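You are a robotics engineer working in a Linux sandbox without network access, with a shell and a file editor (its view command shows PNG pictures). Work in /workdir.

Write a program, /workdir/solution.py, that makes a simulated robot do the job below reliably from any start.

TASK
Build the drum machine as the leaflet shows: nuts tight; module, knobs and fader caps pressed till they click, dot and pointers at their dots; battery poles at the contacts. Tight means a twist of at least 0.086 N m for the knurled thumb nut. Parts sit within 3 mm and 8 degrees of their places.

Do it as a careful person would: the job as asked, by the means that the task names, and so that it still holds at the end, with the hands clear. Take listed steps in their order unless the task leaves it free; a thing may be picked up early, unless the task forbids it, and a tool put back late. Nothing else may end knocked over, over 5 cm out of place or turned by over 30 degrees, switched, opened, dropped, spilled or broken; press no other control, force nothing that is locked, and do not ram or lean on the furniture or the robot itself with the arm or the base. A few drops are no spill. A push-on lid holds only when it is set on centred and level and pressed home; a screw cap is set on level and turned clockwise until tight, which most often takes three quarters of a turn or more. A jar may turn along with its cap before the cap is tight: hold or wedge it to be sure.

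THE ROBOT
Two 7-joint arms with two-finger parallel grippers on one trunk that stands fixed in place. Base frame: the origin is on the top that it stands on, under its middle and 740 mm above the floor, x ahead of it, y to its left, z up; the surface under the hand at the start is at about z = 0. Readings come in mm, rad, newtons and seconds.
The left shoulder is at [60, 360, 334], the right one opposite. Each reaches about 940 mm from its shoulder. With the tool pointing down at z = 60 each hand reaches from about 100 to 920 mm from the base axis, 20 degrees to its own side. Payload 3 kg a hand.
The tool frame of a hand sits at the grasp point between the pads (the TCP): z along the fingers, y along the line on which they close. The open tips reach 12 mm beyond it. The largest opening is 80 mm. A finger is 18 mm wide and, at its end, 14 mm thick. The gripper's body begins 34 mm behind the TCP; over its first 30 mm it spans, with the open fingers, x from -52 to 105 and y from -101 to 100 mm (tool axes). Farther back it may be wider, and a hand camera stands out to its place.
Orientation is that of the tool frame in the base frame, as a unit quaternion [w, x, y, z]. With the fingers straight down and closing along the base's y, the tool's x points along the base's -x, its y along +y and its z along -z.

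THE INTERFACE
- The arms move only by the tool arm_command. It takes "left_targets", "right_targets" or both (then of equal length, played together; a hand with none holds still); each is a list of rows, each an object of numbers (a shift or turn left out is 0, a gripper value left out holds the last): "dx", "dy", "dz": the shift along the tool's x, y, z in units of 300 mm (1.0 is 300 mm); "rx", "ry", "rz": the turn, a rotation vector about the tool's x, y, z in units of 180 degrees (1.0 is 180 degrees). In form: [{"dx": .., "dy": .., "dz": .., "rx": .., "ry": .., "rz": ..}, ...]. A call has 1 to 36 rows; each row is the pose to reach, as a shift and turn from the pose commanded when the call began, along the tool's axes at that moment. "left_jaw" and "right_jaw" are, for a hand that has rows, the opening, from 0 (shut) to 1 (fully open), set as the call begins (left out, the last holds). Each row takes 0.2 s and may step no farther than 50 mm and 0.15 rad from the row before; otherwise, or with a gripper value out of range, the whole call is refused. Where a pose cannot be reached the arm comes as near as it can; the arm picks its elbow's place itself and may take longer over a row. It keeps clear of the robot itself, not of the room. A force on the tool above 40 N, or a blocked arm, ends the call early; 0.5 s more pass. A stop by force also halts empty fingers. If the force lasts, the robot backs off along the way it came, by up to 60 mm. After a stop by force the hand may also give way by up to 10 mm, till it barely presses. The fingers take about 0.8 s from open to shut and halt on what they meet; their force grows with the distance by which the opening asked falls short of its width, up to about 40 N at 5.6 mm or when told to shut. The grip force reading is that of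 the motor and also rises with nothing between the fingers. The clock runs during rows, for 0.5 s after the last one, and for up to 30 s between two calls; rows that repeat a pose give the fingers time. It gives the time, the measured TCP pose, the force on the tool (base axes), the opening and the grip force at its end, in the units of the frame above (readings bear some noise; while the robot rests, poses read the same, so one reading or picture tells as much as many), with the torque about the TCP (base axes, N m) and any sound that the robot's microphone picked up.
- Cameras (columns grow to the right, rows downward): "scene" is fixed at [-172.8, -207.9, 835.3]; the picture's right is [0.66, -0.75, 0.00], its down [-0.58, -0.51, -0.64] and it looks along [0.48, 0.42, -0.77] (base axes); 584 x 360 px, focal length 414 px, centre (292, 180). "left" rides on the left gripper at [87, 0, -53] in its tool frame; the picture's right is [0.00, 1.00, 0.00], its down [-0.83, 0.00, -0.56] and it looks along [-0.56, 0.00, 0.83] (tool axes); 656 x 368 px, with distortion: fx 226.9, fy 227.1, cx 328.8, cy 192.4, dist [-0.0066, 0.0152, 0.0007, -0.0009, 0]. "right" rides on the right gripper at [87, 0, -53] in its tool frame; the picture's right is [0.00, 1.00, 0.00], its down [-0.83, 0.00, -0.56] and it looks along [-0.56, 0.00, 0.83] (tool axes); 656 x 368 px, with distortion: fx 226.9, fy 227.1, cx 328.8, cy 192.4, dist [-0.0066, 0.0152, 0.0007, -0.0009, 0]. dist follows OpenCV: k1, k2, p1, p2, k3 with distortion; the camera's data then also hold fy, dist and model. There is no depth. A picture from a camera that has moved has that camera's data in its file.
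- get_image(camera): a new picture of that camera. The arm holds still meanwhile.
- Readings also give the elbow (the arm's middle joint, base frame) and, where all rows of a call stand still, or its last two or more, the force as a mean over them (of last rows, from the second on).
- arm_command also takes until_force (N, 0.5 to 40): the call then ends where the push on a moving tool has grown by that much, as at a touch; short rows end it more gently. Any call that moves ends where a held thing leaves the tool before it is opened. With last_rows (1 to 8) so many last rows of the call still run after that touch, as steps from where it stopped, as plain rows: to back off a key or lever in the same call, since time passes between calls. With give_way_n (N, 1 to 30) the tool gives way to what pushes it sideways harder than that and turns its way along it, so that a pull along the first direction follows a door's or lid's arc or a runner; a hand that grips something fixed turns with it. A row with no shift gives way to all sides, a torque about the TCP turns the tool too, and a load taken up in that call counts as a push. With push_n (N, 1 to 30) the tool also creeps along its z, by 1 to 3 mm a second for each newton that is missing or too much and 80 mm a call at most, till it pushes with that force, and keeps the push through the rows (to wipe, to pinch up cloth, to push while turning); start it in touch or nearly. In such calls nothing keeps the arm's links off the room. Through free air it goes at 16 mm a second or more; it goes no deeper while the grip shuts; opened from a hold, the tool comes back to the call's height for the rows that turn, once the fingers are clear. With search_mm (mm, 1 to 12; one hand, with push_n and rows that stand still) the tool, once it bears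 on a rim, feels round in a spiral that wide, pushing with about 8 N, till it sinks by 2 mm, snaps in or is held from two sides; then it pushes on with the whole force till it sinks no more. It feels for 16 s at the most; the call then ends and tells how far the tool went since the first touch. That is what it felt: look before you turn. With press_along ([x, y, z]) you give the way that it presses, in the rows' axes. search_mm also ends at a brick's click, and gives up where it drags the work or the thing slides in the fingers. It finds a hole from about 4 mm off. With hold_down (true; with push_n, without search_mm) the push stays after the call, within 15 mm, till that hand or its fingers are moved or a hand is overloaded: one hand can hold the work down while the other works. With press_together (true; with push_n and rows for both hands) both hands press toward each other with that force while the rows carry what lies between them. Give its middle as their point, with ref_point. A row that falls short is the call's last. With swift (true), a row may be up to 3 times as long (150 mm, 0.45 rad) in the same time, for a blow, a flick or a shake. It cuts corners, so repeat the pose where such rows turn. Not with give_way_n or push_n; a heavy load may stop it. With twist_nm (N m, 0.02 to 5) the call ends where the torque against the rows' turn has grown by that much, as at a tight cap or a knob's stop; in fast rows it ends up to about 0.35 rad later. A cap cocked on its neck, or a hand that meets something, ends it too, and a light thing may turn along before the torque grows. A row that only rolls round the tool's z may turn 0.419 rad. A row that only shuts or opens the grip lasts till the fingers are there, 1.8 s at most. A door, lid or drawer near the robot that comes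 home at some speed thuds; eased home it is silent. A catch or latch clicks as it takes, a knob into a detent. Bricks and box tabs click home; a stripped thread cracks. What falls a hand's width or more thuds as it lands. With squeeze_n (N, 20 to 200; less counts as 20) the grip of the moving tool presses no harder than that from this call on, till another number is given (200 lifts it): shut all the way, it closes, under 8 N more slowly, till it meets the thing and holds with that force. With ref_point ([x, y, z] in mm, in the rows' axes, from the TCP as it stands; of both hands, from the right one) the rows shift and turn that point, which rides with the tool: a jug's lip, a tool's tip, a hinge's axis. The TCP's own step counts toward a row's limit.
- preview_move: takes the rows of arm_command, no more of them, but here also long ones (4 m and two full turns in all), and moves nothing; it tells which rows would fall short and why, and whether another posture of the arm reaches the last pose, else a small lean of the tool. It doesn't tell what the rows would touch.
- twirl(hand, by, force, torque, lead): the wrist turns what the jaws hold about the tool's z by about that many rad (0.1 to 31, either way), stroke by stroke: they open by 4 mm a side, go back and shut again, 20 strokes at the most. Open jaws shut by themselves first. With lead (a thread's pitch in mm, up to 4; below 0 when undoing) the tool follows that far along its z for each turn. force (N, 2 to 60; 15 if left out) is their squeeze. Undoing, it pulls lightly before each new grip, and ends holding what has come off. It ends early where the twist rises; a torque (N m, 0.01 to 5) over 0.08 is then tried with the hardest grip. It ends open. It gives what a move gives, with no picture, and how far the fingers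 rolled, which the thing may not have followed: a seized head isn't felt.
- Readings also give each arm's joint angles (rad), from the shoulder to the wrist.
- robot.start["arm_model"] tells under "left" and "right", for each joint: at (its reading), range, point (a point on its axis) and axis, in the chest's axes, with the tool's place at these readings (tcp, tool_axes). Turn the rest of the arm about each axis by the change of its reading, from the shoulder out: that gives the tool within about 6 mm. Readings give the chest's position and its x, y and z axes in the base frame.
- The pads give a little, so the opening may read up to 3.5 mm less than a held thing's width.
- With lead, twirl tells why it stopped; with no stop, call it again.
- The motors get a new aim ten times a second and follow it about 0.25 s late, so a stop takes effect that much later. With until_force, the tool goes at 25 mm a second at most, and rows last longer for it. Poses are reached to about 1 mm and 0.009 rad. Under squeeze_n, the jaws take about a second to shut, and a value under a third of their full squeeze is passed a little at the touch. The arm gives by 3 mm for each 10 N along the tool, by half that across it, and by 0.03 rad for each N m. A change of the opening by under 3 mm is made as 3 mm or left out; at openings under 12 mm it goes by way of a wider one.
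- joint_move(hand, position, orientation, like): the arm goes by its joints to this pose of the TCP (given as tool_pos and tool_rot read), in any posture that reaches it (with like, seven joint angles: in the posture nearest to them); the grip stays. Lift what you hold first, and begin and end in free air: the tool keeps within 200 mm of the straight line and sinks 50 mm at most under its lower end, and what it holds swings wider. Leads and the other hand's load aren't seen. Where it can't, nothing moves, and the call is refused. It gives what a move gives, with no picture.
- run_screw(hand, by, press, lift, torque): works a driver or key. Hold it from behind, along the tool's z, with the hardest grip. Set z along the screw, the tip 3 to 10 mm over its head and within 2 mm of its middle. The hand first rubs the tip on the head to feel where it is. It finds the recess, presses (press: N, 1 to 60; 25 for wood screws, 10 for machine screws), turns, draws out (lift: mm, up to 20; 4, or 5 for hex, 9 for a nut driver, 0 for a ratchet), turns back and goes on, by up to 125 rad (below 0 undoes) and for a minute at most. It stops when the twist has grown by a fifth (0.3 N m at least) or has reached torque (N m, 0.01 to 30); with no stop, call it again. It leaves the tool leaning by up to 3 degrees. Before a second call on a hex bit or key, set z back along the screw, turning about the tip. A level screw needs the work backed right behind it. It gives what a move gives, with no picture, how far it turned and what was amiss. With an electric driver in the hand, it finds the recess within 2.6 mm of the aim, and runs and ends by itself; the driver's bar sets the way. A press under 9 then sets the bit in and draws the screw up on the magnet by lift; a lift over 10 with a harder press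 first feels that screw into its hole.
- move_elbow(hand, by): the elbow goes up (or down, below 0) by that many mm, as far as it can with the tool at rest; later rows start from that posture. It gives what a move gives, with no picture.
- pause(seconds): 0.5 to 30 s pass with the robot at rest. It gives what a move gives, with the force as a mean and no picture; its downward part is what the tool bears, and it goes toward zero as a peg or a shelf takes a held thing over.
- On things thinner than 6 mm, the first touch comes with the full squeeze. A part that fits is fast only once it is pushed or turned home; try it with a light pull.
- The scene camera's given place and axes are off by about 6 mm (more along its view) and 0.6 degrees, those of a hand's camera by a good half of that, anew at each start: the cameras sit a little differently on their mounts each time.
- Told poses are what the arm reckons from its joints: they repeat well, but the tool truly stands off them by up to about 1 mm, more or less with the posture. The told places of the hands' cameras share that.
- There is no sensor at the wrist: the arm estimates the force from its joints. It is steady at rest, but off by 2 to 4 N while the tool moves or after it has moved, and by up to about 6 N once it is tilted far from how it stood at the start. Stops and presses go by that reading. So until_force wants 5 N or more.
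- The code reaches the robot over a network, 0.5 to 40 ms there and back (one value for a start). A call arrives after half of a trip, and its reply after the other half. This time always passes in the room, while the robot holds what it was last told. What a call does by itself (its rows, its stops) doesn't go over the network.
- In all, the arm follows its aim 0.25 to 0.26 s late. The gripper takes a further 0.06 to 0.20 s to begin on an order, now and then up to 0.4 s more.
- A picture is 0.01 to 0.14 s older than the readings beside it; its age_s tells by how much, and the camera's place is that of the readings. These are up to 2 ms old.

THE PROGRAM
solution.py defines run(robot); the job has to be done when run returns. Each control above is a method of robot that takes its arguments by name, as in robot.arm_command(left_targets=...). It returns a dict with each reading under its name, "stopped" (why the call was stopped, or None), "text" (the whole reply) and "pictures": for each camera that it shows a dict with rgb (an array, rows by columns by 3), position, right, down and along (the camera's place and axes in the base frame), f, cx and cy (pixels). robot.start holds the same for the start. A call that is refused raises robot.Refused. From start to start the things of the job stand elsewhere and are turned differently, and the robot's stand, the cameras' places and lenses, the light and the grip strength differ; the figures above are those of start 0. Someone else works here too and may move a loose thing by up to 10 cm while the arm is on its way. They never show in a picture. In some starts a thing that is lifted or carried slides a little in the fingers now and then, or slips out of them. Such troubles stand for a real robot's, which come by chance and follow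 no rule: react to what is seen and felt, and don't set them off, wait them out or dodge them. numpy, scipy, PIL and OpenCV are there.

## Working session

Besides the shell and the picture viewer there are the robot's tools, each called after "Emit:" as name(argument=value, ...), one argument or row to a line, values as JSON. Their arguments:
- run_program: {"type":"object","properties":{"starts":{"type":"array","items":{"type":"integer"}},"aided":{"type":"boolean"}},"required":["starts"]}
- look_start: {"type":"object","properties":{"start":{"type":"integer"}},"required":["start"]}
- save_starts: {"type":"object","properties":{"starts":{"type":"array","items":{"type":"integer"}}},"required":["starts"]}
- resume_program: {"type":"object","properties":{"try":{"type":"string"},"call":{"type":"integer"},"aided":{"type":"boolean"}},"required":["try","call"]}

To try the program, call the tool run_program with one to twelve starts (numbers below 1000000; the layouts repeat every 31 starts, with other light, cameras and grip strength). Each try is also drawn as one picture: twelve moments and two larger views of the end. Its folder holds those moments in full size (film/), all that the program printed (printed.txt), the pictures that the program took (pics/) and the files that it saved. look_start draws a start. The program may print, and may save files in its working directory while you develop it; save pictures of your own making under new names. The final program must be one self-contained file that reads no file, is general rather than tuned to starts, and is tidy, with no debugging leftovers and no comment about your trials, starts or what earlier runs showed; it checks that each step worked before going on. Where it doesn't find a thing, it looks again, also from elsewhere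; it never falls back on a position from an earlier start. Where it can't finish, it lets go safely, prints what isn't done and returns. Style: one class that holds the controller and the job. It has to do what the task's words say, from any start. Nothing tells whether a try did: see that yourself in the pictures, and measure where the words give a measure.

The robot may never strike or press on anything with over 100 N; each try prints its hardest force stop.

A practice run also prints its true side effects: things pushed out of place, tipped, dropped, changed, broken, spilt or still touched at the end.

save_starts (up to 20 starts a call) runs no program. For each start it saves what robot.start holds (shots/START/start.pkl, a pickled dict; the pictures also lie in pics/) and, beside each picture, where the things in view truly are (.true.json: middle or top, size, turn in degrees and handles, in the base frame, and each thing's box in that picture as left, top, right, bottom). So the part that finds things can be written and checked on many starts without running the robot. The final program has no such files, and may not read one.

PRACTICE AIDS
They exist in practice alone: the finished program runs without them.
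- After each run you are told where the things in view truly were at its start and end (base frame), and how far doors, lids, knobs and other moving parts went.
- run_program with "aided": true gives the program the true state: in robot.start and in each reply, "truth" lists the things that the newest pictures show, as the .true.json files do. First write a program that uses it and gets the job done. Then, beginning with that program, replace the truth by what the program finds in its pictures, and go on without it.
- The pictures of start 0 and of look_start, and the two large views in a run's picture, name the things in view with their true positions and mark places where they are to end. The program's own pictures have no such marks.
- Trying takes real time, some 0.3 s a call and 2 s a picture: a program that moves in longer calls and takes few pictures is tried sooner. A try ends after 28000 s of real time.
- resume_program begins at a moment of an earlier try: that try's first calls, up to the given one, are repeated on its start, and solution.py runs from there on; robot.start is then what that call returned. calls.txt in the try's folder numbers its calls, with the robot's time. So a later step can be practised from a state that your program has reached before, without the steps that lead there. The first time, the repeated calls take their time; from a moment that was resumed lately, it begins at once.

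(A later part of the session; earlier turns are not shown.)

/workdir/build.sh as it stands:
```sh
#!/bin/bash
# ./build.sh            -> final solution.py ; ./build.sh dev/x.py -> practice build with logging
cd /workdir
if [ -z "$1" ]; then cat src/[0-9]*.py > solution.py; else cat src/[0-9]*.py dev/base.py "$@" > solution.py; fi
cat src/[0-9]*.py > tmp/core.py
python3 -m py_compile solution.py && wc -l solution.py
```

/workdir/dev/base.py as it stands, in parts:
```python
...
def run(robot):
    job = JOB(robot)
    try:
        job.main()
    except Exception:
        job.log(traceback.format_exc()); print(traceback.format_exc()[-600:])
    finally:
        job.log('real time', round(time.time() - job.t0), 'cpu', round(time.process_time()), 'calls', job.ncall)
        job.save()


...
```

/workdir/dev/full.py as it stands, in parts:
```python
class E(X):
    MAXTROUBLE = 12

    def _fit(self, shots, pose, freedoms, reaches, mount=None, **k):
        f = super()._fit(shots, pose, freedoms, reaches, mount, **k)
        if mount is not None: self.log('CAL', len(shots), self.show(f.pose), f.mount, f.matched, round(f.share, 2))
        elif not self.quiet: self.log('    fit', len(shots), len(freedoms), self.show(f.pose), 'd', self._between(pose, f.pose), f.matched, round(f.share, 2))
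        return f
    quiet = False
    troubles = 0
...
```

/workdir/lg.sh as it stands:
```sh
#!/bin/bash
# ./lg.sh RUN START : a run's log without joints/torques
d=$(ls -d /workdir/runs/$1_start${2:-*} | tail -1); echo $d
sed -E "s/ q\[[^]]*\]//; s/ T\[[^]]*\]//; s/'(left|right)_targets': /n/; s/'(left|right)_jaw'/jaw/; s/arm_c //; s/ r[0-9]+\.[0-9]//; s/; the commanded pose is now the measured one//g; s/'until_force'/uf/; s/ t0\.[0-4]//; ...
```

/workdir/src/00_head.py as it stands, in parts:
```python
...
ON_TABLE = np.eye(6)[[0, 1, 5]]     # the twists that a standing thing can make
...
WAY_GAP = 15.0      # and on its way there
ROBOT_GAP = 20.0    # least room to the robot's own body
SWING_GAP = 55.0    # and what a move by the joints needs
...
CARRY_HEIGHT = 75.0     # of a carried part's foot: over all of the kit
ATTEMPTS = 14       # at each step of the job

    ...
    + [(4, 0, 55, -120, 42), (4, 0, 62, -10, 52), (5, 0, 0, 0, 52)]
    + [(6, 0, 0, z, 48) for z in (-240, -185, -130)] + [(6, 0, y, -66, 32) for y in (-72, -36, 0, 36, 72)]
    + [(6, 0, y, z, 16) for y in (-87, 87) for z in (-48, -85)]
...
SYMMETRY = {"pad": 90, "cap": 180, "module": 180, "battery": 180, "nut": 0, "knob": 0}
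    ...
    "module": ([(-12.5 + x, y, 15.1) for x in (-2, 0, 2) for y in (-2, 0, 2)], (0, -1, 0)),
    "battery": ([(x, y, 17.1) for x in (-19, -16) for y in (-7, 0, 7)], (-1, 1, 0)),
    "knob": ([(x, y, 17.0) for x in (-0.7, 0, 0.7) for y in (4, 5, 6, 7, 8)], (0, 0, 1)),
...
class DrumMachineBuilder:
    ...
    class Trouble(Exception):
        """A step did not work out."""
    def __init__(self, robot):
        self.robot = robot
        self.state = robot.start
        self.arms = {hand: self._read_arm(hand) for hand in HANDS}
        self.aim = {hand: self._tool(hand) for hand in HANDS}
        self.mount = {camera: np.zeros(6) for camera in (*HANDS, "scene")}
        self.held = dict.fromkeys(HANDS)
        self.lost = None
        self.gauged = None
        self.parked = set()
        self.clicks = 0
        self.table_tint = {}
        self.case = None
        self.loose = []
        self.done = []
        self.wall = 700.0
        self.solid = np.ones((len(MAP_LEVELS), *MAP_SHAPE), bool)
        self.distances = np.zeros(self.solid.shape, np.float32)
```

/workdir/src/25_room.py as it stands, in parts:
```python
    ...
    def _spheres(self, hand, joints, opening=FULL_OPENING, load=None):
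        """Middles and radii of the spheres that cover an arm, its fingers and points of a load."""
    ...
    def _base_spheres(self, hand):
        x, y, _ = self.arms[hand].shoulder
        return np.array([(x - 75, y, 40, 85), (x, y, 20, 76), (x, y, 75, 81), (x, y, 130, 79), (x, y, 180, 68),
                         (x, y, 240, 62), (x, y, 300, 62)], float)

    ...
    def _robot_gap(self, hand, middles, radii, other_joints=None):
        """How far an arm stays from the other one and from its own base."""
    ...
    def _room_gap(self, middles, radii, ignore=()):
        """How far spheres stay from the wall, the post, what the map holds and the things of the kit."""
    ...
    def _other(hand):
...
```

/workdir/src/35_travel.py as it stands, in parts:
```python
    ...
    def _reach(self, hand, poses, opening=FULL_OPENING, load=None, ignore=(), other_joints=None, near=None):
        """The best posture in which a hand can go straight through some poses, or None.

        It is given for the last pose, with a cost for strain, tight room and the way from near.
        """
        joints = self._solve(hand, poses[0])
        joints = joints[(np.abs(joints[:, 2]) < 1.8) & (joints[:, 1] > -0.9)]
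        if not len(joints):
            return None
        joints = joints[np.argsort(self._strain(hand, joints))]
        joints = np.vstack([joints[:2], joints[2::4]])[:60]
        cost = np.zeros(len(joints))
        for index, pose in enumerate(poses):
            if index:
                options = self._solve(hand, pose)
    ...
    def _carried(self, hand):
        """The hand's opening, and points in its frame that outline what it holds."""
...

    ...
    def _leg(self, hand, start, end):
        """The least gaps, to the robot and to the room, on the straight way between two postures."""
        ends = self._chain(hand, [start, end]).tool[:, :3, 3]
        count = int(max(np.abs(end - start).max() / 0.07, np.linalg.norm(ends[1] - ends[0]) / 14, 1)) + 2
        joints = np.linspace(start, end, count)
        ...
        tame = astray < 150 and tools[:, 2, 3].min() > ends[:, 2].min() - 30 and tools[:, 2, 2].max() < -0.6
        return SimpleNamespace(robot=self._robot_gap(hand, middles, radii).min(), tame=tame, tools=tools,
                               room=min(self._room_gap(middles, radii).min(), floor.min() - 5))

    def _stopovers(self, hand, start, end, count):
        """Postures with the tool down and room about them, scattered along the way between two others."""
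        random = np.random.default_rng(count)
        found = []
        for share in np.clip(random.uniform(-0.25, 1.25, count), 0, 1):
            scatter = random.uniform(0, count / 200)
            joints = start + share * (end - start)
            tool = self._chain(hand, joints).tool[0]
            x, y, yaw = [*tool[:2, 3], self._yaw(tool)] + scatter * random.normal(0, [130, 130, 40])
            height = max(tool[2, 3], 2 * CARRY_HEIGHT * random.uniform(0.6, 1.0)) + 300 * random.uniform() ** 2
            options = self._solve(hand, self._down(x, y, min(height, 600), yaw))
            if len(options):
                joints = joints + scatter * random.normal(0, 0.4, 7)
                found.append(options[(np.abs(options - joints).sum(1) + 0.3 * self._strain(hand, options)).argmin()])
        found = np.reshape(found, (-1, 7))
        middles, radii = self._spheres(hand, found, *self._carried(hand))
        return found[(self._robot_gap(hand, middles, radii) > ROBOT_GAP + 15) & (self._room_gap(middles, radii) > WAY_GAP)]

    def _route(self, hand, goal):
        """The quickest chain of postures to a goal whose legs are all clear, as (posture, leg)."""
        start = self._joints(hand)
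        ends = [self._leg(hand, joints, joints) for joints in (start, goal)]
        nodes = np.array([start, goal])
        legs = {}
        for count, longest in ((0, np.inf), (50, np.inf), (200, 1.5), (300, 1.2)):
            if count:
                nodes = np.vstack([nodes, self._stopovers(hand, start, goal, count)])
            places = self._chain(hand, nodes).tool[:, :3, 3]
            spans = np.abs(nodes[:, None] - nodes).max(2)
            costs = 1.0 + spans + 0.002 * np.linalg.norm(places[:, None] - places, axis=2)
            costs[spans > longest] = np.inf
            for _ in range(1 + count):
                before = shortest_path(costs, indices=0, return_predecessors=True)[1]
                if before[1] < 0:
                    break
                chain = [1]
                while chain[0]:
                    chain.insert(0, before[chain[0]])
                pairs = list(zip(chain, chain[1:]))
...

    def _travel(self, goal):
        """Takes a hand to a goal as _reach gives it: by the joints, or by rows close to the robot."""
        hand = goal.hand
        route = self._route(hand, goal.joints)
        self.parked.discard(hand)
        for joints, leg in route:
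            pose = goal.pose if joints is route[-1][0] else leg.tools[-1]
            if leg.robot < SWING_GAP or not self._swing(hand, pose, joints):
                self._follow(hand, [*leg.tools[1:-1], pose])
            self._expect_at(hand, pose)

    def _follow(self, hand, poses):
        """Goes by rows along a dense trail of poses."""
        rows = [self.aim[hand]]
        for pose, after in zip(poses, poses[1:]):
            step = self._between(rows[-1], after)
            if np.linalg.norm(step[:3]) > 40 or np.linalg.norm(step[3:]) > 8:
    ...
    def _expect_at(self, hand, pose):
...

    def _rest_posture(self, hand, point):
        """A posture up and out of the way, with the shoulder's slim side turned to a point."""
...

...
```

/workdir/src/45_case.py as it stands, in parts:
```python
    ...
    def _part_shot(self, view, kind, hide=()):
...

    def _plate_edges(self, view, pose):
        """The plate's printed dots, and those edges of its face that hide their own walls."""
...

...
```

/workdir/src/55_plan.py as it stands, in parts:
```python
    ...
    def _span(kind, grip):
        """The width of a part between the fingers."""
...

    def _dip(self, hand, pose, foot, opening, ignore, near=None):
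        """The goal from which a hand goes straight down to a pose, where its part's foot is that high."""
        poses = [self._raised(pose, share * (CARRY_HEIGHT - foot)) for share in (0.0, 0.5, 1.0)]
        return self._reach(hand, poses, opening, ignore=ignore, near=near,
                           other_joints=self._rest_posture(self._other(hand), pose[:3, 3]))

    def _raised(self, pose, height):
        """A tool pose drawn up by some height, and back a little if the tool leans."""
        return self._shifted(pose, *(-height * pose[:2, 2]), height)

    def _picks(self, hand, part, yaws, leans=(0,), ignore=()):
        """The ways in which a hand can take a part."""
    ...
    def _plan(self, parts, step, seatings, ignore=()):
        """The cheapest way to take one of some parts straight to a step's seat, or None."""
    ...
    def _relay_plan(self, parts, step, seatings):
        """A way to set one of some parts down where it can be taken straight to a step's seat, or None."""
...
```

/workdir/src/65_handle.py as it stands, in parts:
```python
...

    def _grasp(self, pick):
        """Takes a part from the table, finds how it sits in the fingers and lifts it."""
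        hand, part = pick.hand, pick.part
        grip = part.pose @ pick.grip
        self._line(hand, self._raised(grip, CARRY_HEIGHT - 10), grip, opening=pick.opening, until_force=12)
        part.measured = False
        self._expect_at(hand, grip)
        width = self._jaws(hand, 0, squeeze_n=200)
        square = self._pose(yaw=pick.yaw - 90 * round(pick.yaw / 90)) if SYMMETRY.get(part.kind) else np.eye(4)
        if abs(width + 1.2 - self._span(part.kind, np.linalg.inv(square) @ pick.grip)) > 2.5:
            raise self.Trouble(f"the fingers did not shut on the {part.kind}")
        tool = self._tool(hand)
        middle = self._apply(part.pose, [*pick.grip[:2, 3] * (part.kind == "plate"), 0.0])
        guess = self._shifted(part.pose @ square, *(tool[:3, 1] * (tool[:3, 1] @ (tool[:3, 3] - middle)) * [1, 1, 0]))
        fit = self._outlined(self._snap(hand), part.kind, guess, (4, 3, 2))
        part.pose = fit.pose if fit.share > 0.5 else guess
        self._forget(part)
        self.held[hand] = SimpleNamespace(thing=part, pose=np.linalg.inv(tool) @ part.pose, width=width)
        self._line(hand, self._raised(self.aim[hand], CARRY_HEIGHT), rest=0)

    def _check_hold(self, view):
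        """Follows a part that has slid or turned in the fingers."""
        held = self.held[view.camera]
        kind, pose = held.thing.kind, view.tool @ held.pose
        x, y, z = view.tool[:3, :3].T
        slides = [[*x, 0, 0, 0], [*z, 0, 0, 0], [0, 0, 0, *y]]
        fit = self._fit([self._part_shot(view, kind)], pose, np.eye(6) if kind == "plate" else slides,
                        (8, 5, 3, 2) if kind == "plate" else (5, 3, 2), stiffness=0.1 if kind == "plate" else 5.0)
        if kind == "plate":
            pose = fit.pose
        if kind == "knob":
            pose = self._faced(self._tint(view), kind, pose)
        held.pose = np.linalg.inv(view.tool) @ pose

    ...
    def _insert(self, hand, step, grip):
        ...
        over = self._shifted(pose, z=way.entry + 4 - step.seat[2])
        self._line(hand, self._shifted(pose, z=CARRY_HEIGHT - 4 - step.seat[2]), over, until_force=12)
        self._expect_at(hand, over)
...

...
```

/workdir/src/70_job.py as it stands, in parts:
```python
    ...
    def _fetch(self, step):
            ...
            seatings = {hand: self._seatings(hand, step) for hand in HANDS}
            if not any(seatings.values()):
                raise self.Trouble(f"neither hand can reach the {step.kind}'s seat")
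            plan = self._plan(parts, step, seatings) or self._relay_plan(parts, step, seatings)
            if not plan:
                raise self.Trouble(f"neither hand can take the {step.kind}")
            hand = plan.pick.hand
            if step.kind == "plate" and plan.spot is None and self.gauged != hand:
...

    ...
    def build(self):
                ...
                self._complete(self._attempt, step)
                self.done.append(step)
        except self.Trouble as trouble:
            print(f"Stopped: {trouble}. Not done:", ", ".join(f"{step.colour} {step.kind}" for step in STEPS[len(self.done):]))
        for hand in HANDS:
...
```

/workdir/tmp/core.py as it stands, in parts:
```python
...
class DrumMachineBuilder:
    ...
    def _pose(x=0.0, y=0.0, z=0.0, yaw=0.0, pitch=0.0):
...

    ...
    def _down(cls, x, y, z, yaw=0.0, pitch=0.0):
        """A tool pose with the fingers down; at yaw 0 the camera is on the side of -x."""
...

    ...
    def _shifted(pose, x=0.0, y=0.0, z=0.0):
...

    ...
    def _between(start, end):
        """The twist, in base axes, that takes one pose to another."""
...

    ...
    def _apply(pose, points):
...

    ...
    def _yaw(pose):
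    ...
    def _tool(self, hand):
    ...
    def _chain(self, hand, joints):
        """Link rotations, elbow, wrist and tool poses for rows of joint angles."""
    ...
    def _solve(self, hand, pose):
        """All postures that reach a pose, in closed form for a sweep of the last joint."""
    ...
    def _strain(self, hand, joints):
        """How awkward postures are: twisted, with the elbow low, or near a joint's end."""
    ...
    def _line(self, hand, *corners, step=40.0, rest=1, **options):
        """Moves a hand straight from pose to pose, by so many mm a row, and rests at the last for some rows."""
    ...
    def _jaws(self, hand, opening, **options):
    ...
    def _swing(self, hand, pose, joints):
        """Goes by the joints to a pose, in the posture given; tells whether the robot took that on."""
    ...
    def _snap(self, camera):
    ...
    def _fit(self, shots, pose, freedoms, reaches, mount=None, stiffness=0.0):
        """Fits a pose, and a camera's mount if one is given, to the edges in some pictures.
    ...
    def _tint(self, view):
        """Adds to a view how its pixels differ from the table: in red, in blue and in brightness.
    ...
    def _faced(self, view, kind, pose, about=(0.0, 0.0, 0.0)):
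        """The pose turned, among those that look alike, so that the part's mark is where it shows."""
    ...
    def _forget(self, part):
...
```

```bash
cd /workdir && cat > tmp/ed.py <<'EOF'
def sub(f,a,b,n=1):
    f='/workdir/'+f; s=open(f).read(); assert a in s,(f,a); open(f,'w').write(s.replace(a,b,n))
def func(f,name,new):
    """replaces a whole method"""
    import re
    f='/workdir/'+f; s=open(f).read()
    m=re.search(r'(    @\w+\n)?    def '+name+r'\(.*?(?=\n\n    (def |@|# ---)|\n*\Z)',s,re.S); assert m,(f,name)
    open(f,'w').write(s[:m.start()]+new.strip('\n')+s[m.end():])
EOF
cd tmp && python3 - <<'EOF'
from ed import *
sub('src/25_room.py','''(x, y, 20, 76), (x, y, 75, 81), (x, y, 130, 79), (x, y, 180, 68),
                         (x, y, 240, 62), (x, y, 300, 62)], float)''','''(x, y, 20, 78), (x, y, 60, 81), (x, y, 100, 81), (x, y, 140, 81),
                         (x, y, 180, 80), (x, y, 240, 64), (x, y, 300, 62)], float)''')
sub('src/00_head.py',"[(6, 0, 0, z, 48) for z in (-240, -185, -130)]","[(6, 0, 0, -240, 48), (6, 0, 0, -185, 48), (6, 0, 0, -130, 53)]")
sub('src/00_head.py',"for y in (-7, 0, 7)], (-1, 1, 0)),","for y in (-7, 0, 7)], (0, 1, -1)),")
sub('src/00_head.py',"        self.lost = None\n","        self.lost = None\n        self.barred = []\n")
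sub('src/35_travel.py','''        joints = self._solve(hand, poses[0])
''','''        if any(goal.hand == hand and (np.abs(self._between(goal.pose, poses[-1])) < [25] * 3 + [10] * 3).all()
               for goal in self.barred):
            return None
        joints = self._solve(hand, poses[0])
''')
sub('src/35_travel.py','''        return SimpleNamespace(robot=self._robot_gap(hand, middles, radii).min(), tame=tame, tools=tools,
''','''        robot = self._robot_gap(hand, middles, radii).min()
        tame &= robot > SWING_GAP or abs(end[4] - start[4]) < 0.9
        return SimpleNamespace(robot=robot, tame=tame, tools=tools,
''')
func('src/35_travel.py','_stopovers','''
    def _stopovers(self, hand, start, end, count):
        """Postures with the tool down, scattered along the way between two others."""
        random = np.random.default_rng(count)
        found = []
        for share in np.clip(random.uniform(-0.25, 1.25, count), 0, 1):
            scatter = random.uniform(0, count / 200)
            joints = start + share * (end - start)
            tool = self._chain(hand, joints).tool[0]
            x, y, yaw = [*tool[:2, 3], self._yaw(tool)] + scatter * random.normal(0, [130, 130, 40])
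            height = max(tool[2, 3], 2 * CARRY_HEIGHT * random.uniform(0.6, 1.0)) + 300 * random.uniform() ** 2
            found += self._nearest(hand, self._down(x, y, min(height, 600), yaw), joints + scatter * random.normal(0, 0.4, 7))
        return found

    def _nearest(self, hand, pose, joints):
        """The posture for a pose that is most like another, in a list that is empty if there is none."""
        options = self._solve(hand, pose)
        return list(options[np.argsort(np.abs(options - joints).sum(1) + 0.3 * self._strain(hand, options))[:1]])

    def _exits(self, hand, joints):
        """Postures a little way off from one, and those by which a wrist that is turned over turns back."""
        tool = self._chain(hand, joints).tool[0]
        found = [near for x, y, z in product((-70, 0, 70), (-70, 0, 70), (0, 45))
                 for near in self._nearest(hand, self._shifted(tool, x, y, z), joints)]
        if abs(joints[4]) > 1.2:
            toward = np.arctan2(*(tool[:2, 3] - self.arms[hand].shoulder[:2])[::-1])
            middle = self.arms[hand].limits[6].mean()
            found += [(toward + turn, 0.1, 0.0, 2.5, np.sign(joints[4]) * 2.75 * share, 0.54 - 1.08 * share,
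                       last + (middle - last) * (1 - share) / 2)
                      for turn in (-1.0, -0.5, 0.0, 0.5, 1.0) for share in (0.0, 0.5, 1.0) for last in (joints[6], middle)]
        return found

    def _roomy(self, hand, postures):
        """Those of some postures that have room about them."""
        postures = np.reshape(postures, (-1, 7))
        middles, radii = self._spheres(hand, postures, *self._carried(hand))
        return postures[(self._robot_gap(hand, middles, radii) > ROBOT_GAP + 15) & (self._room_gap(middles, radii) > WAY_GAP)]
''')
sub('src/35_travel.py','''            if count:
                nodes = np.vstack([nodes, self._stopovers(hand, start, goal, count)])
''','''            if count:
                exits = self._exits(hand, start) + self._exits(hand, goal) if len(nodes) == 2 else []
                nodes = np.vstack([nodes, self._roomy(hand, exits + self._stopovers(hand, start, goal, count))])
''')
sub('src/35_travel.py','''            costs[spans > longest] = np.inf
''','''            costs[(spans > longest) | (np.abs(nodes[:, None, 4] - nodes[:, 4]) > (1.6 if count else 3.5))] = np.inf
''')
func('src/35_travel.py','_travel','''
    def _travel(self, goal):
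        """Takes a hand to a goal as _reach gives it: by the joints, or by rows close to the robot."""
        hand = goal.hand
        try:
            route = self._route(hand, goal.joints)
            self.parked.discard(hand)
            for joints, leg in route:
                pose = goal.pose if joints is route[-1][0] else leg.tools[-1]
                if leg.robot < SWING_GAP or not self._swing(hand, pose, joints):
                    self._follow(hand, [*leg.tools[1:-1], pose])
                self._expect_at(hand, pose)
        except self.Trouble:
            self.barred += [] if self.lost else [goal]
            raise
''')
func('src/55_plan.py','_dip','''
    def _dip(self, hand, pose, foot, opening, ignore, near=None):
        """The goal from which a hand goes straight down to a pose, where its part's foot is that high."""
        for top in (CARRY_HEIGHT, LOW_CARRY_HEIGHT):
            poses = [self._raised(pose, share * (top - foot)) for share in (0.0, 0.5, 1.0)]
            goal = self._reach(hand, poses, opening, ignore=ignore, near=near,
                               other_joints=self._rest_posture(self._other(hand), pose[:3, 3]))
            if goal or np.linalg.norm(pose[:2, 3] - self.arms[hand].shoulder[:2]) > 300:
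                return goal
        return None
''')
sub('src/00_head.py',"ATTEMPTS = 14","LOW_CARRY_HEIGHT = 62.0     # close to its own shoulder, a hand cannot lift higher\nATTEMPTS = 14")
# handling
func('src/65_handle.py','_grasp','''
    def _grasp(self, pick):
        """Takes a part from the table, finds how it sits in the fingers and lifts it."""
        hand, part = pick.hand, pick.part
        grip = part.pose @ pick.grip
        lift = pick.pose[2, 3] - grip[2, 3]
        self._line(hand, self._raised(grip, lift - 8), grip, opening=pick.opening, until_force=12)
        part.measured = False
        self.barred.append(pick)
        self._expect_at(hand, grip)
        width = self._jaws(hand, 0, squeeze_n=200)
        boxy = SYMMETRY.get(part.kind) != 0
        pose = part.pose @ self._pose(yaw=pick.yaw - 90 * round(pick.yaw / 90) if boxy else 0)
        if abs(width + 1.2 - self._span(part.kind, np.linalg.inv(pose) @ grip)) > 2.5:
            raise self.Trouble(f"the fingers did not shut on the {part.kind}")
        self.barred.pop()
        tool = self._tool(hand)
        across = tool[:3, 1] * [1, 1, 0]
        middle = self._apply(pose, [*pick.grip[:2, 3] * (part.kind == "plate"), 0.0])
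        pose = self._shifted(pose, *(across * (across @ (tool[:3, 3] - middle))))
        freedoms = [[across[1], -across[0], 0, 0, 0, 0]] if boxy else ON_TABLE[:2]
        fit = self._fit([self._held_shot(self._snap(hand), part.kind)], pose,
                        ON_TABLE if part.kind == "plate" else freedoms, (3, 2, 2), stiffness=0.5)
        part.pose = fit.pose if fit.share > 0.6 else pose
        self._forget(part)
        self.held[hand] = SimpleNamespace(thing=part, pose=np.linalg.inv(tool) @ part.pose, width=width)
        self._line(hand, self._raised(self.aim[hand], lift), rest=0)
''')
func('src/65_handle.py','_check_hold','''
    def _check_hold(self, view):
        """Follows a part that has slid down or turned in the fingers."""
        held = self.held[view.camera]
        kind, pose = held.thing.kind, view.tool @ held.pose
        fit = self._fit([self._held_shot(view, kind)], pose, np.eye(6) if kind == "plate" else np.eye(6)[2],
                        (9, 6, 3, 2), stiffness=0.1)
        if fit.share > 0.6:
            pose = fit.pose
        if kind == "knob":
            pose = self._faced(self._tint(view), kind, pose)
        held.pose = np.linalg.inv(view.tool) @ pose
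''')
sub('src/45_case.py','''    def _plate_edges(self''','''    def _held_shot(self, view, kind):
        """A shot of a part in the fingers; of a box, only of the ends, which the grip leaves as they are."""
        _, image, edges, hidden = shot = self._part_shot(view, kind)
        if not SYMMETRY.get(kind):
            return shot

        def ends(pose):
            rows = edges(pose)
            return rows[np.abs(rows[:, 3:] @ pose[:3, :3].T @ view.tool[:3, 1]) > 0.7]

        return view, image, ends, hidden

    def _plate_edges(self''')
sub('src/65_handle.py',"self._line(hand, self._shifted(pose, z=CARRY_HEIGHT - 4 - step.seat[2]), over, until_force=12)","self._line(hand, self._shifted(pose, z=self.aim[hand][2, 3] - pose[2, 3] - 2), over, until_force=12)")
sub('src/70_job.py','''            if not any(seatings.values()):
                raise self.Trouble(f"neither hand can reach the {step.kind}'s seat")
            plan = self._plan(parts, step, seatings) or self._relay_plan(parts, step, seatings)
            if not plan:
                raise self.Trouble(f"neither hand can take the {step.kind}")
''','''            plan = any(seatings.values()) and (self._plan(parts, step, seatings) or self._relay_plan(parts, step, seatings))
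            if not plan:
                self.barred.clear()
                raise self.Trouble(f"neither hand can bring the {step.kind} to its seat")
''')
sub('src/70_job.py',"                self.done.append(step)\n","                self.done.append(step)\n                self.barred.clear()\n")
sub('tmp/t24.py',"            raise\n","            self.barred.append(goal); raise\n")
EOF
cd .. && ./build.sh && cd tmp && ./all.sh 0 2 10 12 4 8 9 7
```

```text
1602 solution.py
 0 battery orange RELAY left [464 356.] y-48 grip y-90 -> [420 460.] y-48 [l1] [l1] [l1] [l2] left cost 3 pick [420 460.] q5 0.0->1.2
 0 pad blue RELAY right [477 -61.] y24 grip y180 t15 -> [500 -40.] y24 [r2r tilt14] [r1 tilt15] [r1 tilt15] [l1] [r1r] right cost 2 pick [500 -40.] q5 -0.0->-0.0
 0 plate cream [r3] [l3] [l4] left cost 7 pick [223 587.] q5 2.4->1.1
 0 nut yellow [r2] [l2] [l3r] left cost 10 pick [ 181 -123.] q5 -0.0->-2 stroke ((20), (75))
0 llrrrrrrllrrlllllrr case [319 280.] y-90 cpu 20
 10 battery orange [l2] [l2] left cost 4 pick [525 606.] q5 0.0->2.5
 10 pad blue [l4] [r2] [l1r] [r2r] right cost 3 pick [ 73 153.] q5 -0.2->-0.0
 10 pad red [r2] [l2] [l3r] left cost 5 pick [489 321.] q5 0.0->-2.5
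 10 pad blue [l5r] [r2] [l1] [r1r] right cost 3 pick [218 -44.] q5 0.0->-0.0
 10 pad yellow RELAY right [159 187.] y18 grip y120 -> [220 80.] y18 [l1r] [r1r] [r1] [r1] [l1] [r1] right cost 0 pick [220 80.] q5 0.0->-0.0
 10 plate cream [r2] [l3] [l1r] left cost 7 pick [221 545.] q5 2.9->2.6
 10 nut yellow RELAY right [453 -86.] y-0 grip y-120 t15 -> [440 -60.] y-0 [r1 tilt15] [r1 tilt15] [r2] [l2] [l3r] left cost 9 pick [440 -60.] q5 -0.0->2 stroke ((55), (45))
 10 knob black TROUBLE no relay [array([ 410.25, -710.93])]
 10 cap orange RELAY right [450 268.] y114 grip y-90 t15 -> [460 260.] y114 [l1r] [r1 tilt14] [r1 tilt15] [r1 tilt15] [l1] [r1] right cost 1 pick [460 260.] q5 0.0->0.0
10 llrrrlrrllrrlll!lrr case [319 284.] y-89 cpu 17
 4 battery orange RELAY left [439 7.] y-102 grip y90 -> [440 220.] y-102 [l1] [l1] [l1] [l1] left cost 0 pick [440 220.] q5 0.0->-0.0
 4 pad blue [r1] [l1r] [l2r] left cost 6 pick [ 212 -262.] q5 0.0->1.2
 4 pad yellow [r1] [l2] [l3] left cost 5 pick [ 333 -275.] q5 0.0->-2.5
 4 plate cream [l4] [r2r] [l1r] [r1r] right cost 2 pick [303 354.] q5 -0.0->0.0
4 llllllllrrrllllllll case [269 87.] y-171 cpu 11
 9 pad yellow [r1 tilt24] [l1] [r2 tilt31] right cost 4 pick [ 219 -171.] q5 -2.4->-0.0
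 9 pad blue [r2 tilt31] [l1] [r3r] right cost 5 pick [ 380 -236.] q5 -2.8->-0.0
 9 pad yellow [l1] [r3r] [l1] [r2r] right cost 5 pick [106 -90.] q5 2.4->-0.0
 9 plate cream [r2r] [l4] [l3r] left cost 6 pick [276 398.] q5 2.9->0.0
 9 nut yellow RELAY left [ 587 -113.] y-0 grip y60 t15 -> [ 540 -180.] y-0 [l1 tilt15] [l1 tilt15] [l2] [r2] [l1] [r2] right cost 3 pick [ 540 -180.] q5 -0.0->0 stroke ((60), (195))
 9 cap orange RELAY right [ 518 -108.] y126 grip y-90 -> [ 460 -160.] y126 [r1] [r1] [r1] [l1] [r1] right cost 0 pick [ 460 -160.] q5 -0.0->0.0
9 llrrrrrrllrlrrrrrrr case [209 112.] y-147 cpu 14
 2 plate cream [r2] [l3] [l1r] left cost 6 pick [141 624.] q5 2.4->2.6
 2 nut yellow RELAY right [595 22.] y-0 grip y60 t15 -> [480 60.] y-0 [r2 tilt15] [r1 tilt15] [r2] [l2] [l3r] left cost 8 pick [480 60.] q5 0.0->2 stroke ((25), (75))
2 lrrrrrrrllrrlllllrr case [319 285.] y-90 cpu 13
 12 module purple RELAY left [478 481.] y84 grip y-90 -> [340 60.] y84 [l2] [l1] [l1] [l1] left cost 2 pick [340 60.] q5 -0.0->0.0
 12 battery orange [l1] [l3] left cost 4 pick [398 452.] q5 -0.0->-2.5
 12 pad blue RELAY left [365 -80.] y6 grip y-90 t15 -> [320 0.] y6 [r1] [l1 tilt24] [r1] [l1 tilt15] [l2] [r2] [l1] [r1] right cost 2 pick [320.] q5 -0.0->-0.0
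 12 pad red RELAY right [172 255.] y30 grip y120 -> [360 40.] y30 [l1] [r1r] [r1r] [r1] [l1] [r1r] right cost 1 pick [360 40.] q5 0.0->-0.3
 12 pad blue RELAY left [ 79 -18.] y60 grip y-90 t48 -> [300 -20.] y150 [r2r] [l2] [r1] [l1 tilt48] [l2] [r2] [l1] [r1r] right cost 3 pick [300 -20.] q5 -0.0->0.0
 12 pad yellow [l1r] [r3r] [l1] [r2 tilt31] right cost 4 pick [111 -96.] q5 2.4->0.0
 12 plate cream [r2] [l3] [l5r] left cost 7 pick [246 573.] q5 2.3->1.0
 12 nut yellow [r3] [l2] [l3r] left cost 9 pick [185 77.] q5 0.0->2 stroke ((20), (75))
 12 cap orange RELAY right [391 130.] y60 grip y-0 t15 -> [400 80.] y60 [l1r] [r1r tilt15] [r1 tilt15] [r1 tilt14] [r1] right cost 0 pick [400 80.] q5 -0.0->0.0
12 llrrrrrrllrrlllllrr case [322 280.] y-89 cpu 23
 8 pad red RELAY left [ 451 -111.] y54 grip y-90 t15 -> [ 460 -120.] y54 [r1] [l1 tilt14] [l1 tilt15] [l1 tilt15] [r1] [l1] left cost 1 pick [ 460 -120.] q5 0.0->-0.0
 8 pad red RELAY right [ 156 -498.] y60 grip y-60 t15 -> [160 -60.] y60 [l2] [r5r] [r4r] [r1 tilt14] [l1] [r1] right cost 1 pick [160 -60.] q5 -0.0->0.0
 8 pad blue RELAY left [ 201 -311.] y42 grip y180 t15 -> [ 260 -300.] y42 [r2] [l2r] [l1r tilt14] [l1 tilt14] [r1] [l1] left cost 0 pick [ 260 -300.] q5 0.0->-0.0
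 8 pad yellow [l2] [r2] [r2 tilt31] right cost 5 pick [ 395 -404.] q5 0.0->2.6
 8 knob teal RELAY right [ 419 -462.] y-166 grip y90 -> [ 440 -420.] y-166 [r1] [r1] [r1] [r1] right cost 0 pick [ 440 -420.] q5 0.0->-0.0
8 lllllrlrrrllrrrrrrr case [312 -88.] y-90 cpu 21
 7 module purple RELAY left [481 316.] y48 grip y-90 -> [ 380 -120.] y48 [l2] [r1] [l1] [l1] [l1] left cost 1 pick [ 380 -120.] q5 -0.0->0.0
 7 pad red [r1 tilt25] [r2 tilt31] right cost 4 pick [ 244 -170.] q5 2.4->0.0
 7 plate cream [l1] [l3] left cost 3 pick [371 416.] q5 0.0->0.8
 7 cap orange TROUBLE no relay [array([483.55, 123.96])]
7 llrrrrrlllllrrrrrr! case [319 166.] y-90 cpu 15
```

```bash
cd /workdir && sed -i "s/MAXTROUBLE = 12/MAXTROUBLE = 9/" dev/full.py && sed -i "s/print(traceback.format_exc()\[-600:\])/print(traceback.format_exc()[-120:])/" dev/base.py && ./build.sh dev/xlib.py dev/full.py && cat > sm.sh <<'EOF'
#!/bin/bash
# ./sm.sh RUN START.. : what went unusually in a run
r=$1; shift
for s in "$@"; do echo "== $s"; ./lg.sh $r $s | awk '/^STEP/{st=$2" "$3; if(st==last) next; last=st; n++; tm=$5} /TROUBLE|SLIP|RELAY|GONE|NEW|MOVED|REFUSED|Error|FOUND.*None|VERIFY.*BAD|out of reach|thud|crack|SEARCH/{print "["st"] "$0} /real time/{print "last step", st, tm, $0}' | cut -c1-${W:-170}; done
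EOF
chmod +x sm.sh
```

```text
1874 solution.py
```

Emit:
run_program(
  starts=[5,3,1,14],
  aided=true,
)

```text
start 5: the program ran to its end; ended at 412 s after 260 calls; force stops 0; side effects: none; picture: runs/032_start5/film.png
truly, at the start (base frame, mm): drum machine case middle [310.0, 31.0, 26.0], turned -90.0 degrees; square battery middle [477.0, 198.0, 9.0], turned 57.0 degrees; red drum pad middle [259.0, -200.0, 9.0], turned -8.0 degrees; blue drum pad middle [153.0, -231.0, 9.0], turned 45.0 degrees; yellow drum pad middle [148.0, -18.0, 9.0], turned 89.0 degrees; blue drum pad middle [235.0, -140.0, 9.0], turned 112.0 degrees; yellow drum pad middle [344.0, -243.0, 9.0], turned -2.0 degrees; red drum pad middle [527.0, -225.0, 9.0], turned 11.0 degrees; face plate middle [275.0, 324.0, 9.0], turned -35.0 degrees; sound module middle [539.0, 363.0, 8.0], turned -86.0 degrees; knurled thumb nut middle [315.0, -161.0, 6.0], turned 88.0 degrees; knurled thumb nut middle [536.0, -362.0, 6.0], turned 61.0 degrees; knurled thumb nut middle [281.0, -261.0, 6.0], turned 92.0 degrees; knurled thumb nut middle [375.0, -163.0, 6.0], turned 127.0 degrees; black pointer knob middle [481.0, 4.0, 9.0], turned 19.0 degrees; teal pointer knob middle [451.0, -274.0, 9.0], turned 102.0 degrees
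truly, at the end (base frame, mm): drum machine case middle [310.0, 31.0, 26.0], turned -90.0 degrees; square battery middle [340.0, 62.0, 27.0], turned -90.0 degrees; blue drum pad middle [153.0, -231.0, 9.0], turned 45.0 degrees; yellow drum pad middle [292.0, 31.0, 37.0], turned 179.0 degrees; blue drum pad middle [293.0, 74.0, 37.0], turned 179.0 degrees; yellow drum pad middle [344.0, -243.0, 9.0], turned -2.0 degrees; red drum pad middle [247.0, 74.0, 37.0], turned 0.0 degrees; face plate middle [275.0, 324.0, 9.0], turned -35.0 degrees; knurled thumb nut middle [536.0, -362.0, 6.0], turned 61.0 degrees; knurled thumb nut middle [281.0, -261.0, 6.0], turned 92.0 degrees; knurled thumb nut middle [375.0, -163.0, 6.0], turned 127.0 degrees; teal pointer knob middle [451.0, -274.0, 9.0], turned 102.0 degrees; teal pointer knob middle [485.0, -330.0, 9.0], turned -20.0 degrees; fader cap middle [423.0, -154.0, 7.0], turned -64.0 degrees; fader cap middle [491.0, -148.0, 7.0], turned -97.0 degrees; cream block middle [235.0, -393.0, 15.0], turned -90.0 degrees
ubles')
                                        ^^^^^^^^^^^^^^^^^^^^^^^^^^^^^^^^^^^^^^^
RuntimeError: too many troubles

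start 3: the program ran to its end; ended at 1214 s after 701 calls; force stops 2, the hardest at 52 N; side effects: none; picture: runs/032_start3/film.png
truly, at the start (base frame, mm): drum machine case middle [317.0, 93.0, 26.0], turned -90.0 degrees; square battery middle [462.0, 131.0, 9.0], turned 164.0 degrees; red drum pad middle [169.0, -135.0, 9.0], turned -28.0 degrees; blue drum pad middle [155.0, -27.0, 9.0], turned -72.0 degrees; yellow drum pad middle [160.0, -234.0, 9.0], turned -104.0 degrees; blue drum pad middle [236.0, -68.0, 9.0], turned -81.0 degrees; yellow drum pad middle [373.0, -200.0, 9.0], turned -69.0 degrees; red drum pad middle [483.0, -172.0, 9.0], turned -142.0 degrees; face plate middle [352.0, 349.0, 9.0], turned -88.0 degrees; sound module middle [538.0, 371.0, 8.0], turned -19.0 degrees; knurled thumb nut middle [298.0, -210.0, 6.0], turned -11.0 degrees; knurled thumb nut middle [215.0, -201.0, 6.0], turned -104.0 degrees; knurled thumb nut middle [340.0, -107.0, 6.0], turned -28.0 degrees; knurled thumb nut middle [106.0, -128.0, 6.0], turned -45.0 degrees; black pointer knob middle [448.0, 44.0, 9.0], turned -145.0 degrees; teal pointer knob middle [482.0, -112.0, 9.0], turned -87.0 degrees
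truly, at the end (base frame, mm): drum machine case middle [334.0, 22.0, 26.0], turned -38.0 degrees; red drum pad middle [261.0, -2.0, 37.0], turned -128.0 degrees; blue drum pad middle [294.0, -28.0, 37.0], turned -128.0 degrees; yellow drum pad middle [328.0, -55.0, 37.0], turned -38.0 degrees; blue drum pad middle [289.0, 34.0, 37.0], turned -38.0 degrees; yellow drum pad middle [323.0, 8.0, 37.0], turned 52.0 degrees; red drum pad middle [356.0, -19.0, 37.0], turned -39.0 degrees; face plate middle [334.0, 22.0, 45.0], turned -38.0 degrees; knurled thumb nut middle [215.0, 20.0, 45.0], turned -71.0 degrees; knurled thumb nut middle [308.0, 138.0, 45.0], turned 36.0 degrees; knurled thumb nut middle [359.0, -94.0, 45.0], turned 72.0 degrees; black pointer knob middle [390.0, 64.0, 49.0], turned -48.0 degrees; teal pointer knob middle [362.0, 86.0, 49.0], turned -44.0 degrees; black pointer knob middle [334.0, 109.0, 49.0], turned -34.0 degrees; teal pointer knob middle [418.0, 42.0, 49.0], turned -30.0 degrees; fader cap middle [258.0, 67.0, 47.0], turned 142.0 degrees
ubles')
                                        ^^^^^^^^^^^^^^^^^^^^^^^^^^^^^^^^^^^^^^^
RuntimeError: too many troubles

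start 1: the program ran to its end; ended at 255 s after 140 calls; force stops 0; side effects: none; picture: runs/032_start1/film.png
truly, at the start (base frame, mm): drum machine case middle [320.0, 85.0, 26.0], turned -90.0 degrees; square battery middle [468.0, 160.0, 9.0], turned 79.0 degrees; red drum pad middle [150.0, -36.0, 9.0], turned 155.0 degrees; blue drum pad middle [229.0, -85.0, 9.0], turned 13.0 degrees; yellow drum pad middle [518.0, -175.0, 9.0], turned 88.0 degrees; blue drum pad middle [479.0, -87.0, 9.0], turned 129.0 degrees; yellow drum pad middle [599.0, -253.0, 9.0], turned 142.0 degrees; red drum pad middle [213.0, -248.0, 9.0], turned 97.0 degrees; face plate middle [278.0, 417.0, 9.0], turned 122.0 degrees; knurled thumb nut middle [459.0, 62.0, 6.0], turned 128.0 degrees; knurled thumb nut middle [178.0, 74.0, 6.0], turned 30.0 degrees; knurled thumb nut middle [113.0, -218.0, 6.0], turned 116.0 degrees; knurled thumb nut middle [253.0, -150.0, 6.0], turned 23.0 degrees; black pointer knob middle [318.0, -93.0, 9.0], turned -45.0 degrees; teal pointer knob middle [324.0, -174.0, 9.0], turned -113.0 degrees; black pointer knob middle [408.0, -101.0, 9.0], turned 92.0 degrees
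truly, at the end (base frame, mm): drum machine case middle [320.0, 85.0, 26.0], turned -90.0 degrees; square battery middle [469.0, 160.0, 9.0], turned 79.0 degrees; red drum pad middle [150.0, -36.0, 9.0], turned 155.0 degrees; blue drum pad middle [229.0, -85.0, 9.0], turned 13.0 degrees; blue drum pad middle [479.0, -87.0, 9.0], turned 129.0 degrees; red drum pad middle [213.0, -248.0, 9.0], turned 97.0 degrees; face plate middle [278.0, 417.0, 9.0], turned 122.0 degrees; sound module middle [349.0, 39.0, 25.0], turned -90.0 degrees; knurled thumb nut middle [459.0, 62.0, 6.0], turned 128.0 degrees; knurled thumb nut middle [178.0, 74.0, 6.0], turned 30.0 degrees; knurled thumb nut middle [113.0, -218.0, 6.0], turned 116.0 degrees; knurled thumb nut middle [253.0, -150.0, 6.0], turned 23.0 degrees; black pointer knob middle [318.0, -93.0, 9.0], turned -45.0 degrees; black pointer knob middle [408.0, -101.0, 9.0], turned 92.0 degrees; fader cap middle [505.0, 39.0, 7.0], turned 99.0 degrees; fader cap middle [380.0, -65.0, 7.0], turned -107.0 degrees
ubles')
                                        ^^^^^^^^^^^^^^^^^^^^^^^^^^^^^^^^^^^^^^^
RuntimeError: too many troubles

start 14: the program ran to its end; ended at 626 s after 369 calls; force stops 1, the hardest at 40 N; side effects: dm nut2 is still touched; picture: runs/032_start14/film.png
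truly, at the start (base frame, mm): drum machine case middle [316.0, 106.0, 26.0], turned -90.0 degrees; square battery middle [468.0, 41.0, 9.0], turned 26.0 degrees; red drum pad middle [489.0, 173.0, 9.0], turned -105.0 degrees; blue drum pad middle [468.0, -28.0, 9.0], turned 24.0 degrees; yellow drum pad middle [235.0, -116.0, 9.0], turned -80.0 degrees; blue drum pad middle [317.0, -92.0, 9.0], turned 36.0 degrees; face plate middle [360.0, 488.0, 9.0], turned 67.0 degrees; sound module middle [482.0, 282.0, 8.0], turned -9.0 degrees; knurled thumb nut middle [440.0, 193.0, 6.0], turned 79.0 degrees; knurled thumb nut middle [250.0, -199.0, 6.0], turned -172.0 degrees; knurled thumb nut middle [512.0, -291.0, 6.0], turned -83.0 degrees; knurled thumb nut middle [559.0, -233.0, 6.0], turned 180.0 degrees; black pointer knob middle [370.0, -88.0, 9.0], turned -144.0 degrees; teal pointer knob middle [333.0, -150.0, 9.0], turned -24.0 degrees; black pointer knob middle [412.0, -137.0, 9.0], turned -69.0 degrees; teal pointer knob middle [351.0, -219.0, 9.0], turned -139.0 degrees
truly, at the end (base frame, mm): drum machine case middle [315.0, 106.0, 26.0], turned -91.0 degrees; red drum pad middle [297.0, 63.0, 37.0], turned 179.0 degrees; blue drum pad middle [298.0, 149.0, 37.0], turned 0.0 degrees; yellow drum pad middle [297.0, 107.0, 37.0], turned -91.0 degrees; blue drum pad middle [251.0, 107.0, 37.0], turned 89.0 degrees; yellow drum pad middle [250.0, 64.0, 37.0], turned 89.0 degrees; red drum pad middle [251.0, 150.0, 37.0], turned 89.0 degrees; face plate middle [315.0, 106.0, 45.0], turned -91.0 degrees; knurled thumb nut middle [391.0, 198.0, 45.0], turned -135.0 degrees; knurled thumb nut middle [250.0, -199.0, 6.0], turned -172.0 degrees; knurled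 thumb nut middle [245.0, 14.0, 59.0], turned -145.0 degrees; knurled thumb nut middle [239.0, 15.0, 47.0], turned -11.0 degrees; black pointer knob middle [370.0, -88.0, 9.0], turned -144.0 degrees; teal pointer knob middle [333.0, -150.0, 9.0], turned -24.0 degrees; black pointer knob middle [412.0, -137.0, 9.0], turned -69.0 degrees; teal pointer knob middle [351.0, -219.0, 9.0], turned -139.0 degrees
ubles')
                                        ^^^^^^^^^^^^^^^^^^^^^^^^^^^^^^^^^^^^^^^
RuntimeError: too many troubles
```

```bash
cd /workdir && ./sm.sh 032 5 3 1 14
```

```text
== 5
[1 battery] TROUBLE attempt the fingers did not shut on the battery @ ['_fetch', '_grasp', '_grasp']
[1 battery] TROUBLE attempt the fingers did not shut on the battery @ ['_fetch', '_grasp', '_grasp']
[1 battery] TROUBLE attempt the fingers did not shut on the battery @ ['_fetch', '_grasp', '_grasp']
[1 battery] TROUBLE attempt the fingers did not shut on the battery @ ['_fetch', '_grasp', '_grasp']
[1 battery] TROUBLE attempt the fingers did not shut on the battery @ ['_fetch', '_grasp', '_grasp']
[1 battery] TROUBLE attempt the fingers did not shut on the battery @ ['_fetch', '_grasp', '_grasp']
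[1 battery] TROUBLE attempt the orange battery is no longer there @ ['_fetch', '_hover', '_hover', '_measure']
[1 battery] NEW battery orange [477.68 196.69] 0.62
[1 battery] RELAY right battery
[2 pad] TROUBLE attempt the pad does not go into its seat @ ['_insert', '_insert']
[6 pad] TROUBLE attempt the blue pad is no longer there @ ['_fetch', '_hover', '_hover', '_measure']
[6 pad] NEW pad blue [152.99 -232.22] 0.79
[6 pad] TROUBLE attempt the blue pad is no longer there @ ['_fetch', '_hover', '_hover', '_measure']
[6 pad]  if self.troubles > self.MAXTROUBLE: raise RuntimeError('too many troubles')
[6 pad] RuntimeError: too many troubles
last step 6 pad t377 real time 393 cpu 31 calls 260
== 3
[5 pad]  REFUSED joint_move {} joint_move was refused: it found no way there; nothing moved
[7 pad] MOVED pad yellow [157.62 -245.11] [160.07 -231.07]
[7 pad] RELAY left pad
[11 nut] TROUBLE attempt the yellow nut is no longer there @ ['_fetch', '_hover', '_hover', '_measure']
[11 nut] MOVED knob black [276.49 -142.42] [283.08 -144.69]
[11 nut] NEW nut yellow [214.26 -200.27] 0.92
[12 nut]  REFUSED joint_move {} joint_move was refused: it found no way there; nothing moved
[12 nut]  #363 l {n13} -> [232. 68.8 92.5] y-94.1 t12.4 F[0.6, -1.5, -0.1] w17.1 g34.0 t670 left hand out of reach, approached as far as the arm can: row 10 (row 10: the 
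[12 nut] TROUBLE attempt the left hand did not arrive: it fell short @ ['_deliver', '_deliver', '_view_from', '_travel', '_expect_at']
[12 nut]  REFUSED joint_move {} joint_move was refused: it found no way there; nothing moved
[13 knob] TROUBLE attempt the knob does not go into its seat @ ['_insert', '_insert']
[16 knob] RELAY left knob
[18 cap] TROUBLE attempt the cap does not click @ ['_press']
[18 cap] TROUBLE attempt the case is not to be seen @ ['_deliver', '_deliver', '_track_case', '_find_case']
[18 cap]  REFUSED joint_move {} the cap slipped out of the fingers
[18 cap] TROUBLE attempt the right hand did not arrive: stopped in row 6 (right hand): the force on the tool passed its limit at 52 N (the readings are from after the sto
[18 cap] SLIP cap from [389.48 -129.64] at [273.3 123.2 52.3]
[18 cap] TROUBLE attempt no orange cap is to be seen @ ['_fetch']
[18 cap] TROUBLE attempt no orange cap is to be seen @ ['_fetch']
[18 cap] NEW cap orange [474.59 25.29] 0.64
[18 cap] TROUBLE attempt the orange cap is no longer there @ ['_fetch', '_hover', '_hover', '_measure']
[18 cap] TROUBLE attempt no orange cap is to be seen @ ['_fetch']
[18 cap]  if self.troubles > self.MAXTROUBLE: raise RuntimeError('too many troubles')
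[18 cap] RuntimeError: too many troubles
last step 18 cap t958 real time 1706 cpu 52 calls 697
== 1
[1 battery] TROUBLE attempt the fingers did not shut on the battery @ ['_fetch', '_grasp', '_grasp']
[1 battery] TROUBLE attempt the fingers did not shut on the battery @ ['_fetch', '_grasp', '_grasp']
[1 battery] TROUBLE attempt the fingers did not shut on the battery @ ['_fetch', '_grasp', '_grasp']
[1 battery] TROUBLE attempt the fingers did not shut on the battery @ ['_fetch', '_grasp', '_grasp']
[1 battery] TROUBLE attempt the orange battery is no longer there @ ['_fetch', '_hover', '_hover', '_measure']
[1 battery] NEW battery orange [470.53 179.06] 0.65
[1 battery] MOVED battery orange [470.53 179.06] [471.86 168.9 ]
[1 battery] TROUBLE attempt the orange battery is no longer there @ ['_fetch', '_hover', '_hover', '_measure']
[1 battery] NEW battery orange [469.73 177.48] 0.71
[1 battery] MOVED battery orange [469.73 177.48] [472. 168.69]
[1 battery] TROUBLE attempt the orange battery is no longer there @ ['_fetch', '_hover', '_hover', '_measure']
[1 battery] NEW battery orange [473.24 178.9 ] 0.67
[1 battery] TROUBLE attempt the orange battery is no longer there @ ['_fetch', '_hover', '_hover', '_measure']
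[1 battery] NEW battery orange [470.19 178.87] 0.68
[1 battery] TROUBLE attempt the orange battery is no longer there @ ['_fetch', '_hover', '_hover', '_measure']
[1 battery] NEW battery orange [465.19 178.59] 0.61
[1 battery] TROUBLE attempt the orange battery is no longer there @ ['_fetch', '_hover', '_hover', '_measure']
[1 battery]  if self.troubles > self.MAXTROUBLE: raise RuntimeError('too many troubles')
[1 battery] RuntimeError: too many troubles
last step 1 battery t118 real time 245 cpu 25 calls 140
== 14
[1 battery] MOVED pad red [490.75 169.97] [490.67 177.98]
[5 pad] TROUBLE attempt the red pad is no longer there @ ['_fetch', '_hover', '_hover', '_measure']
[5 pad] NEW pad red [163.97 93.28] 0.79
[5 pad] TROUBLE attempt the red pad is no longer there @ ['_fetch', '_hover', '_hover', '_measure']
[5 pad] NEW pad red [163.72 93.75] 0.78
[5 pad] NEW knob black [59.18 -240.67] 0.61
[5 pad] TROUBLE attempt the red pad is no longer there @ ['_fetch', '_hover', '_hover', '_measure']
[5 pad] GONE knob black [59.18 -240.67]
[5 pad] NEW pad red [163.88 93.91] 0.79
[5 pad] TROUBLE attempt the red pad is no longer there @ ['_fetch', '_hover', '_hover', '_measure']
[5 pad] NEW pad red [163.73 93.54] 0.81
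[10 nut] TROUBLE attempt the yellow nut is no longer there @ ['_fetch', '_hover', '_hover', '_measure']
[10 nut] TROUBLE attempt the left hand did not arrive: stopped in row 13 (left hand): the force on the tool passed its limit at 40 N (the readings are from after the stop
[10 nut] NEW knob black [410.8 -338.04] 0.63
[10 nut] RELAY left nut
[10 nut] TROUBLE attempt the yellow nut is no longer there @ ['_fetch', '_hover', '_hover', '_measure']
[10 nut] NEW nut yellow [442.99 -240.85] 0.86
[10 nut] NEW nut yellow [251.47 -200.54] 0.85
[10 nut] MOVED knob black [413.69 -136.97] [407.1 -137.59]
[10 nut] GONE knob black [410.8 -338.04]
[10 nut] TROUBLE attempt the right hand did not arrive: stopped in row 3 (right hand): the force on the tool changed by as much as was asked; the commanded pose now lies 
[10 nut] TROUBLE attempt the right hand did not arrive: stopped in row 3 (right hand): the force on the tool changed by as much as was asked; the commanded pose now lies 
[10 nut] TROUBLE attempt the right hand did not arrive: stopped in row 3 (right hand): the force on the tool changed by as much as was asked; the commanded pose now lies 
[10 nut]  if self.troubles > self.MAXTROUBLE: raise RuntimeError('too many troubles')
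[10 nut] RuntimeError: too many troubles
last step 10 nut t448 real time 722 cpu 34 calls 369
```

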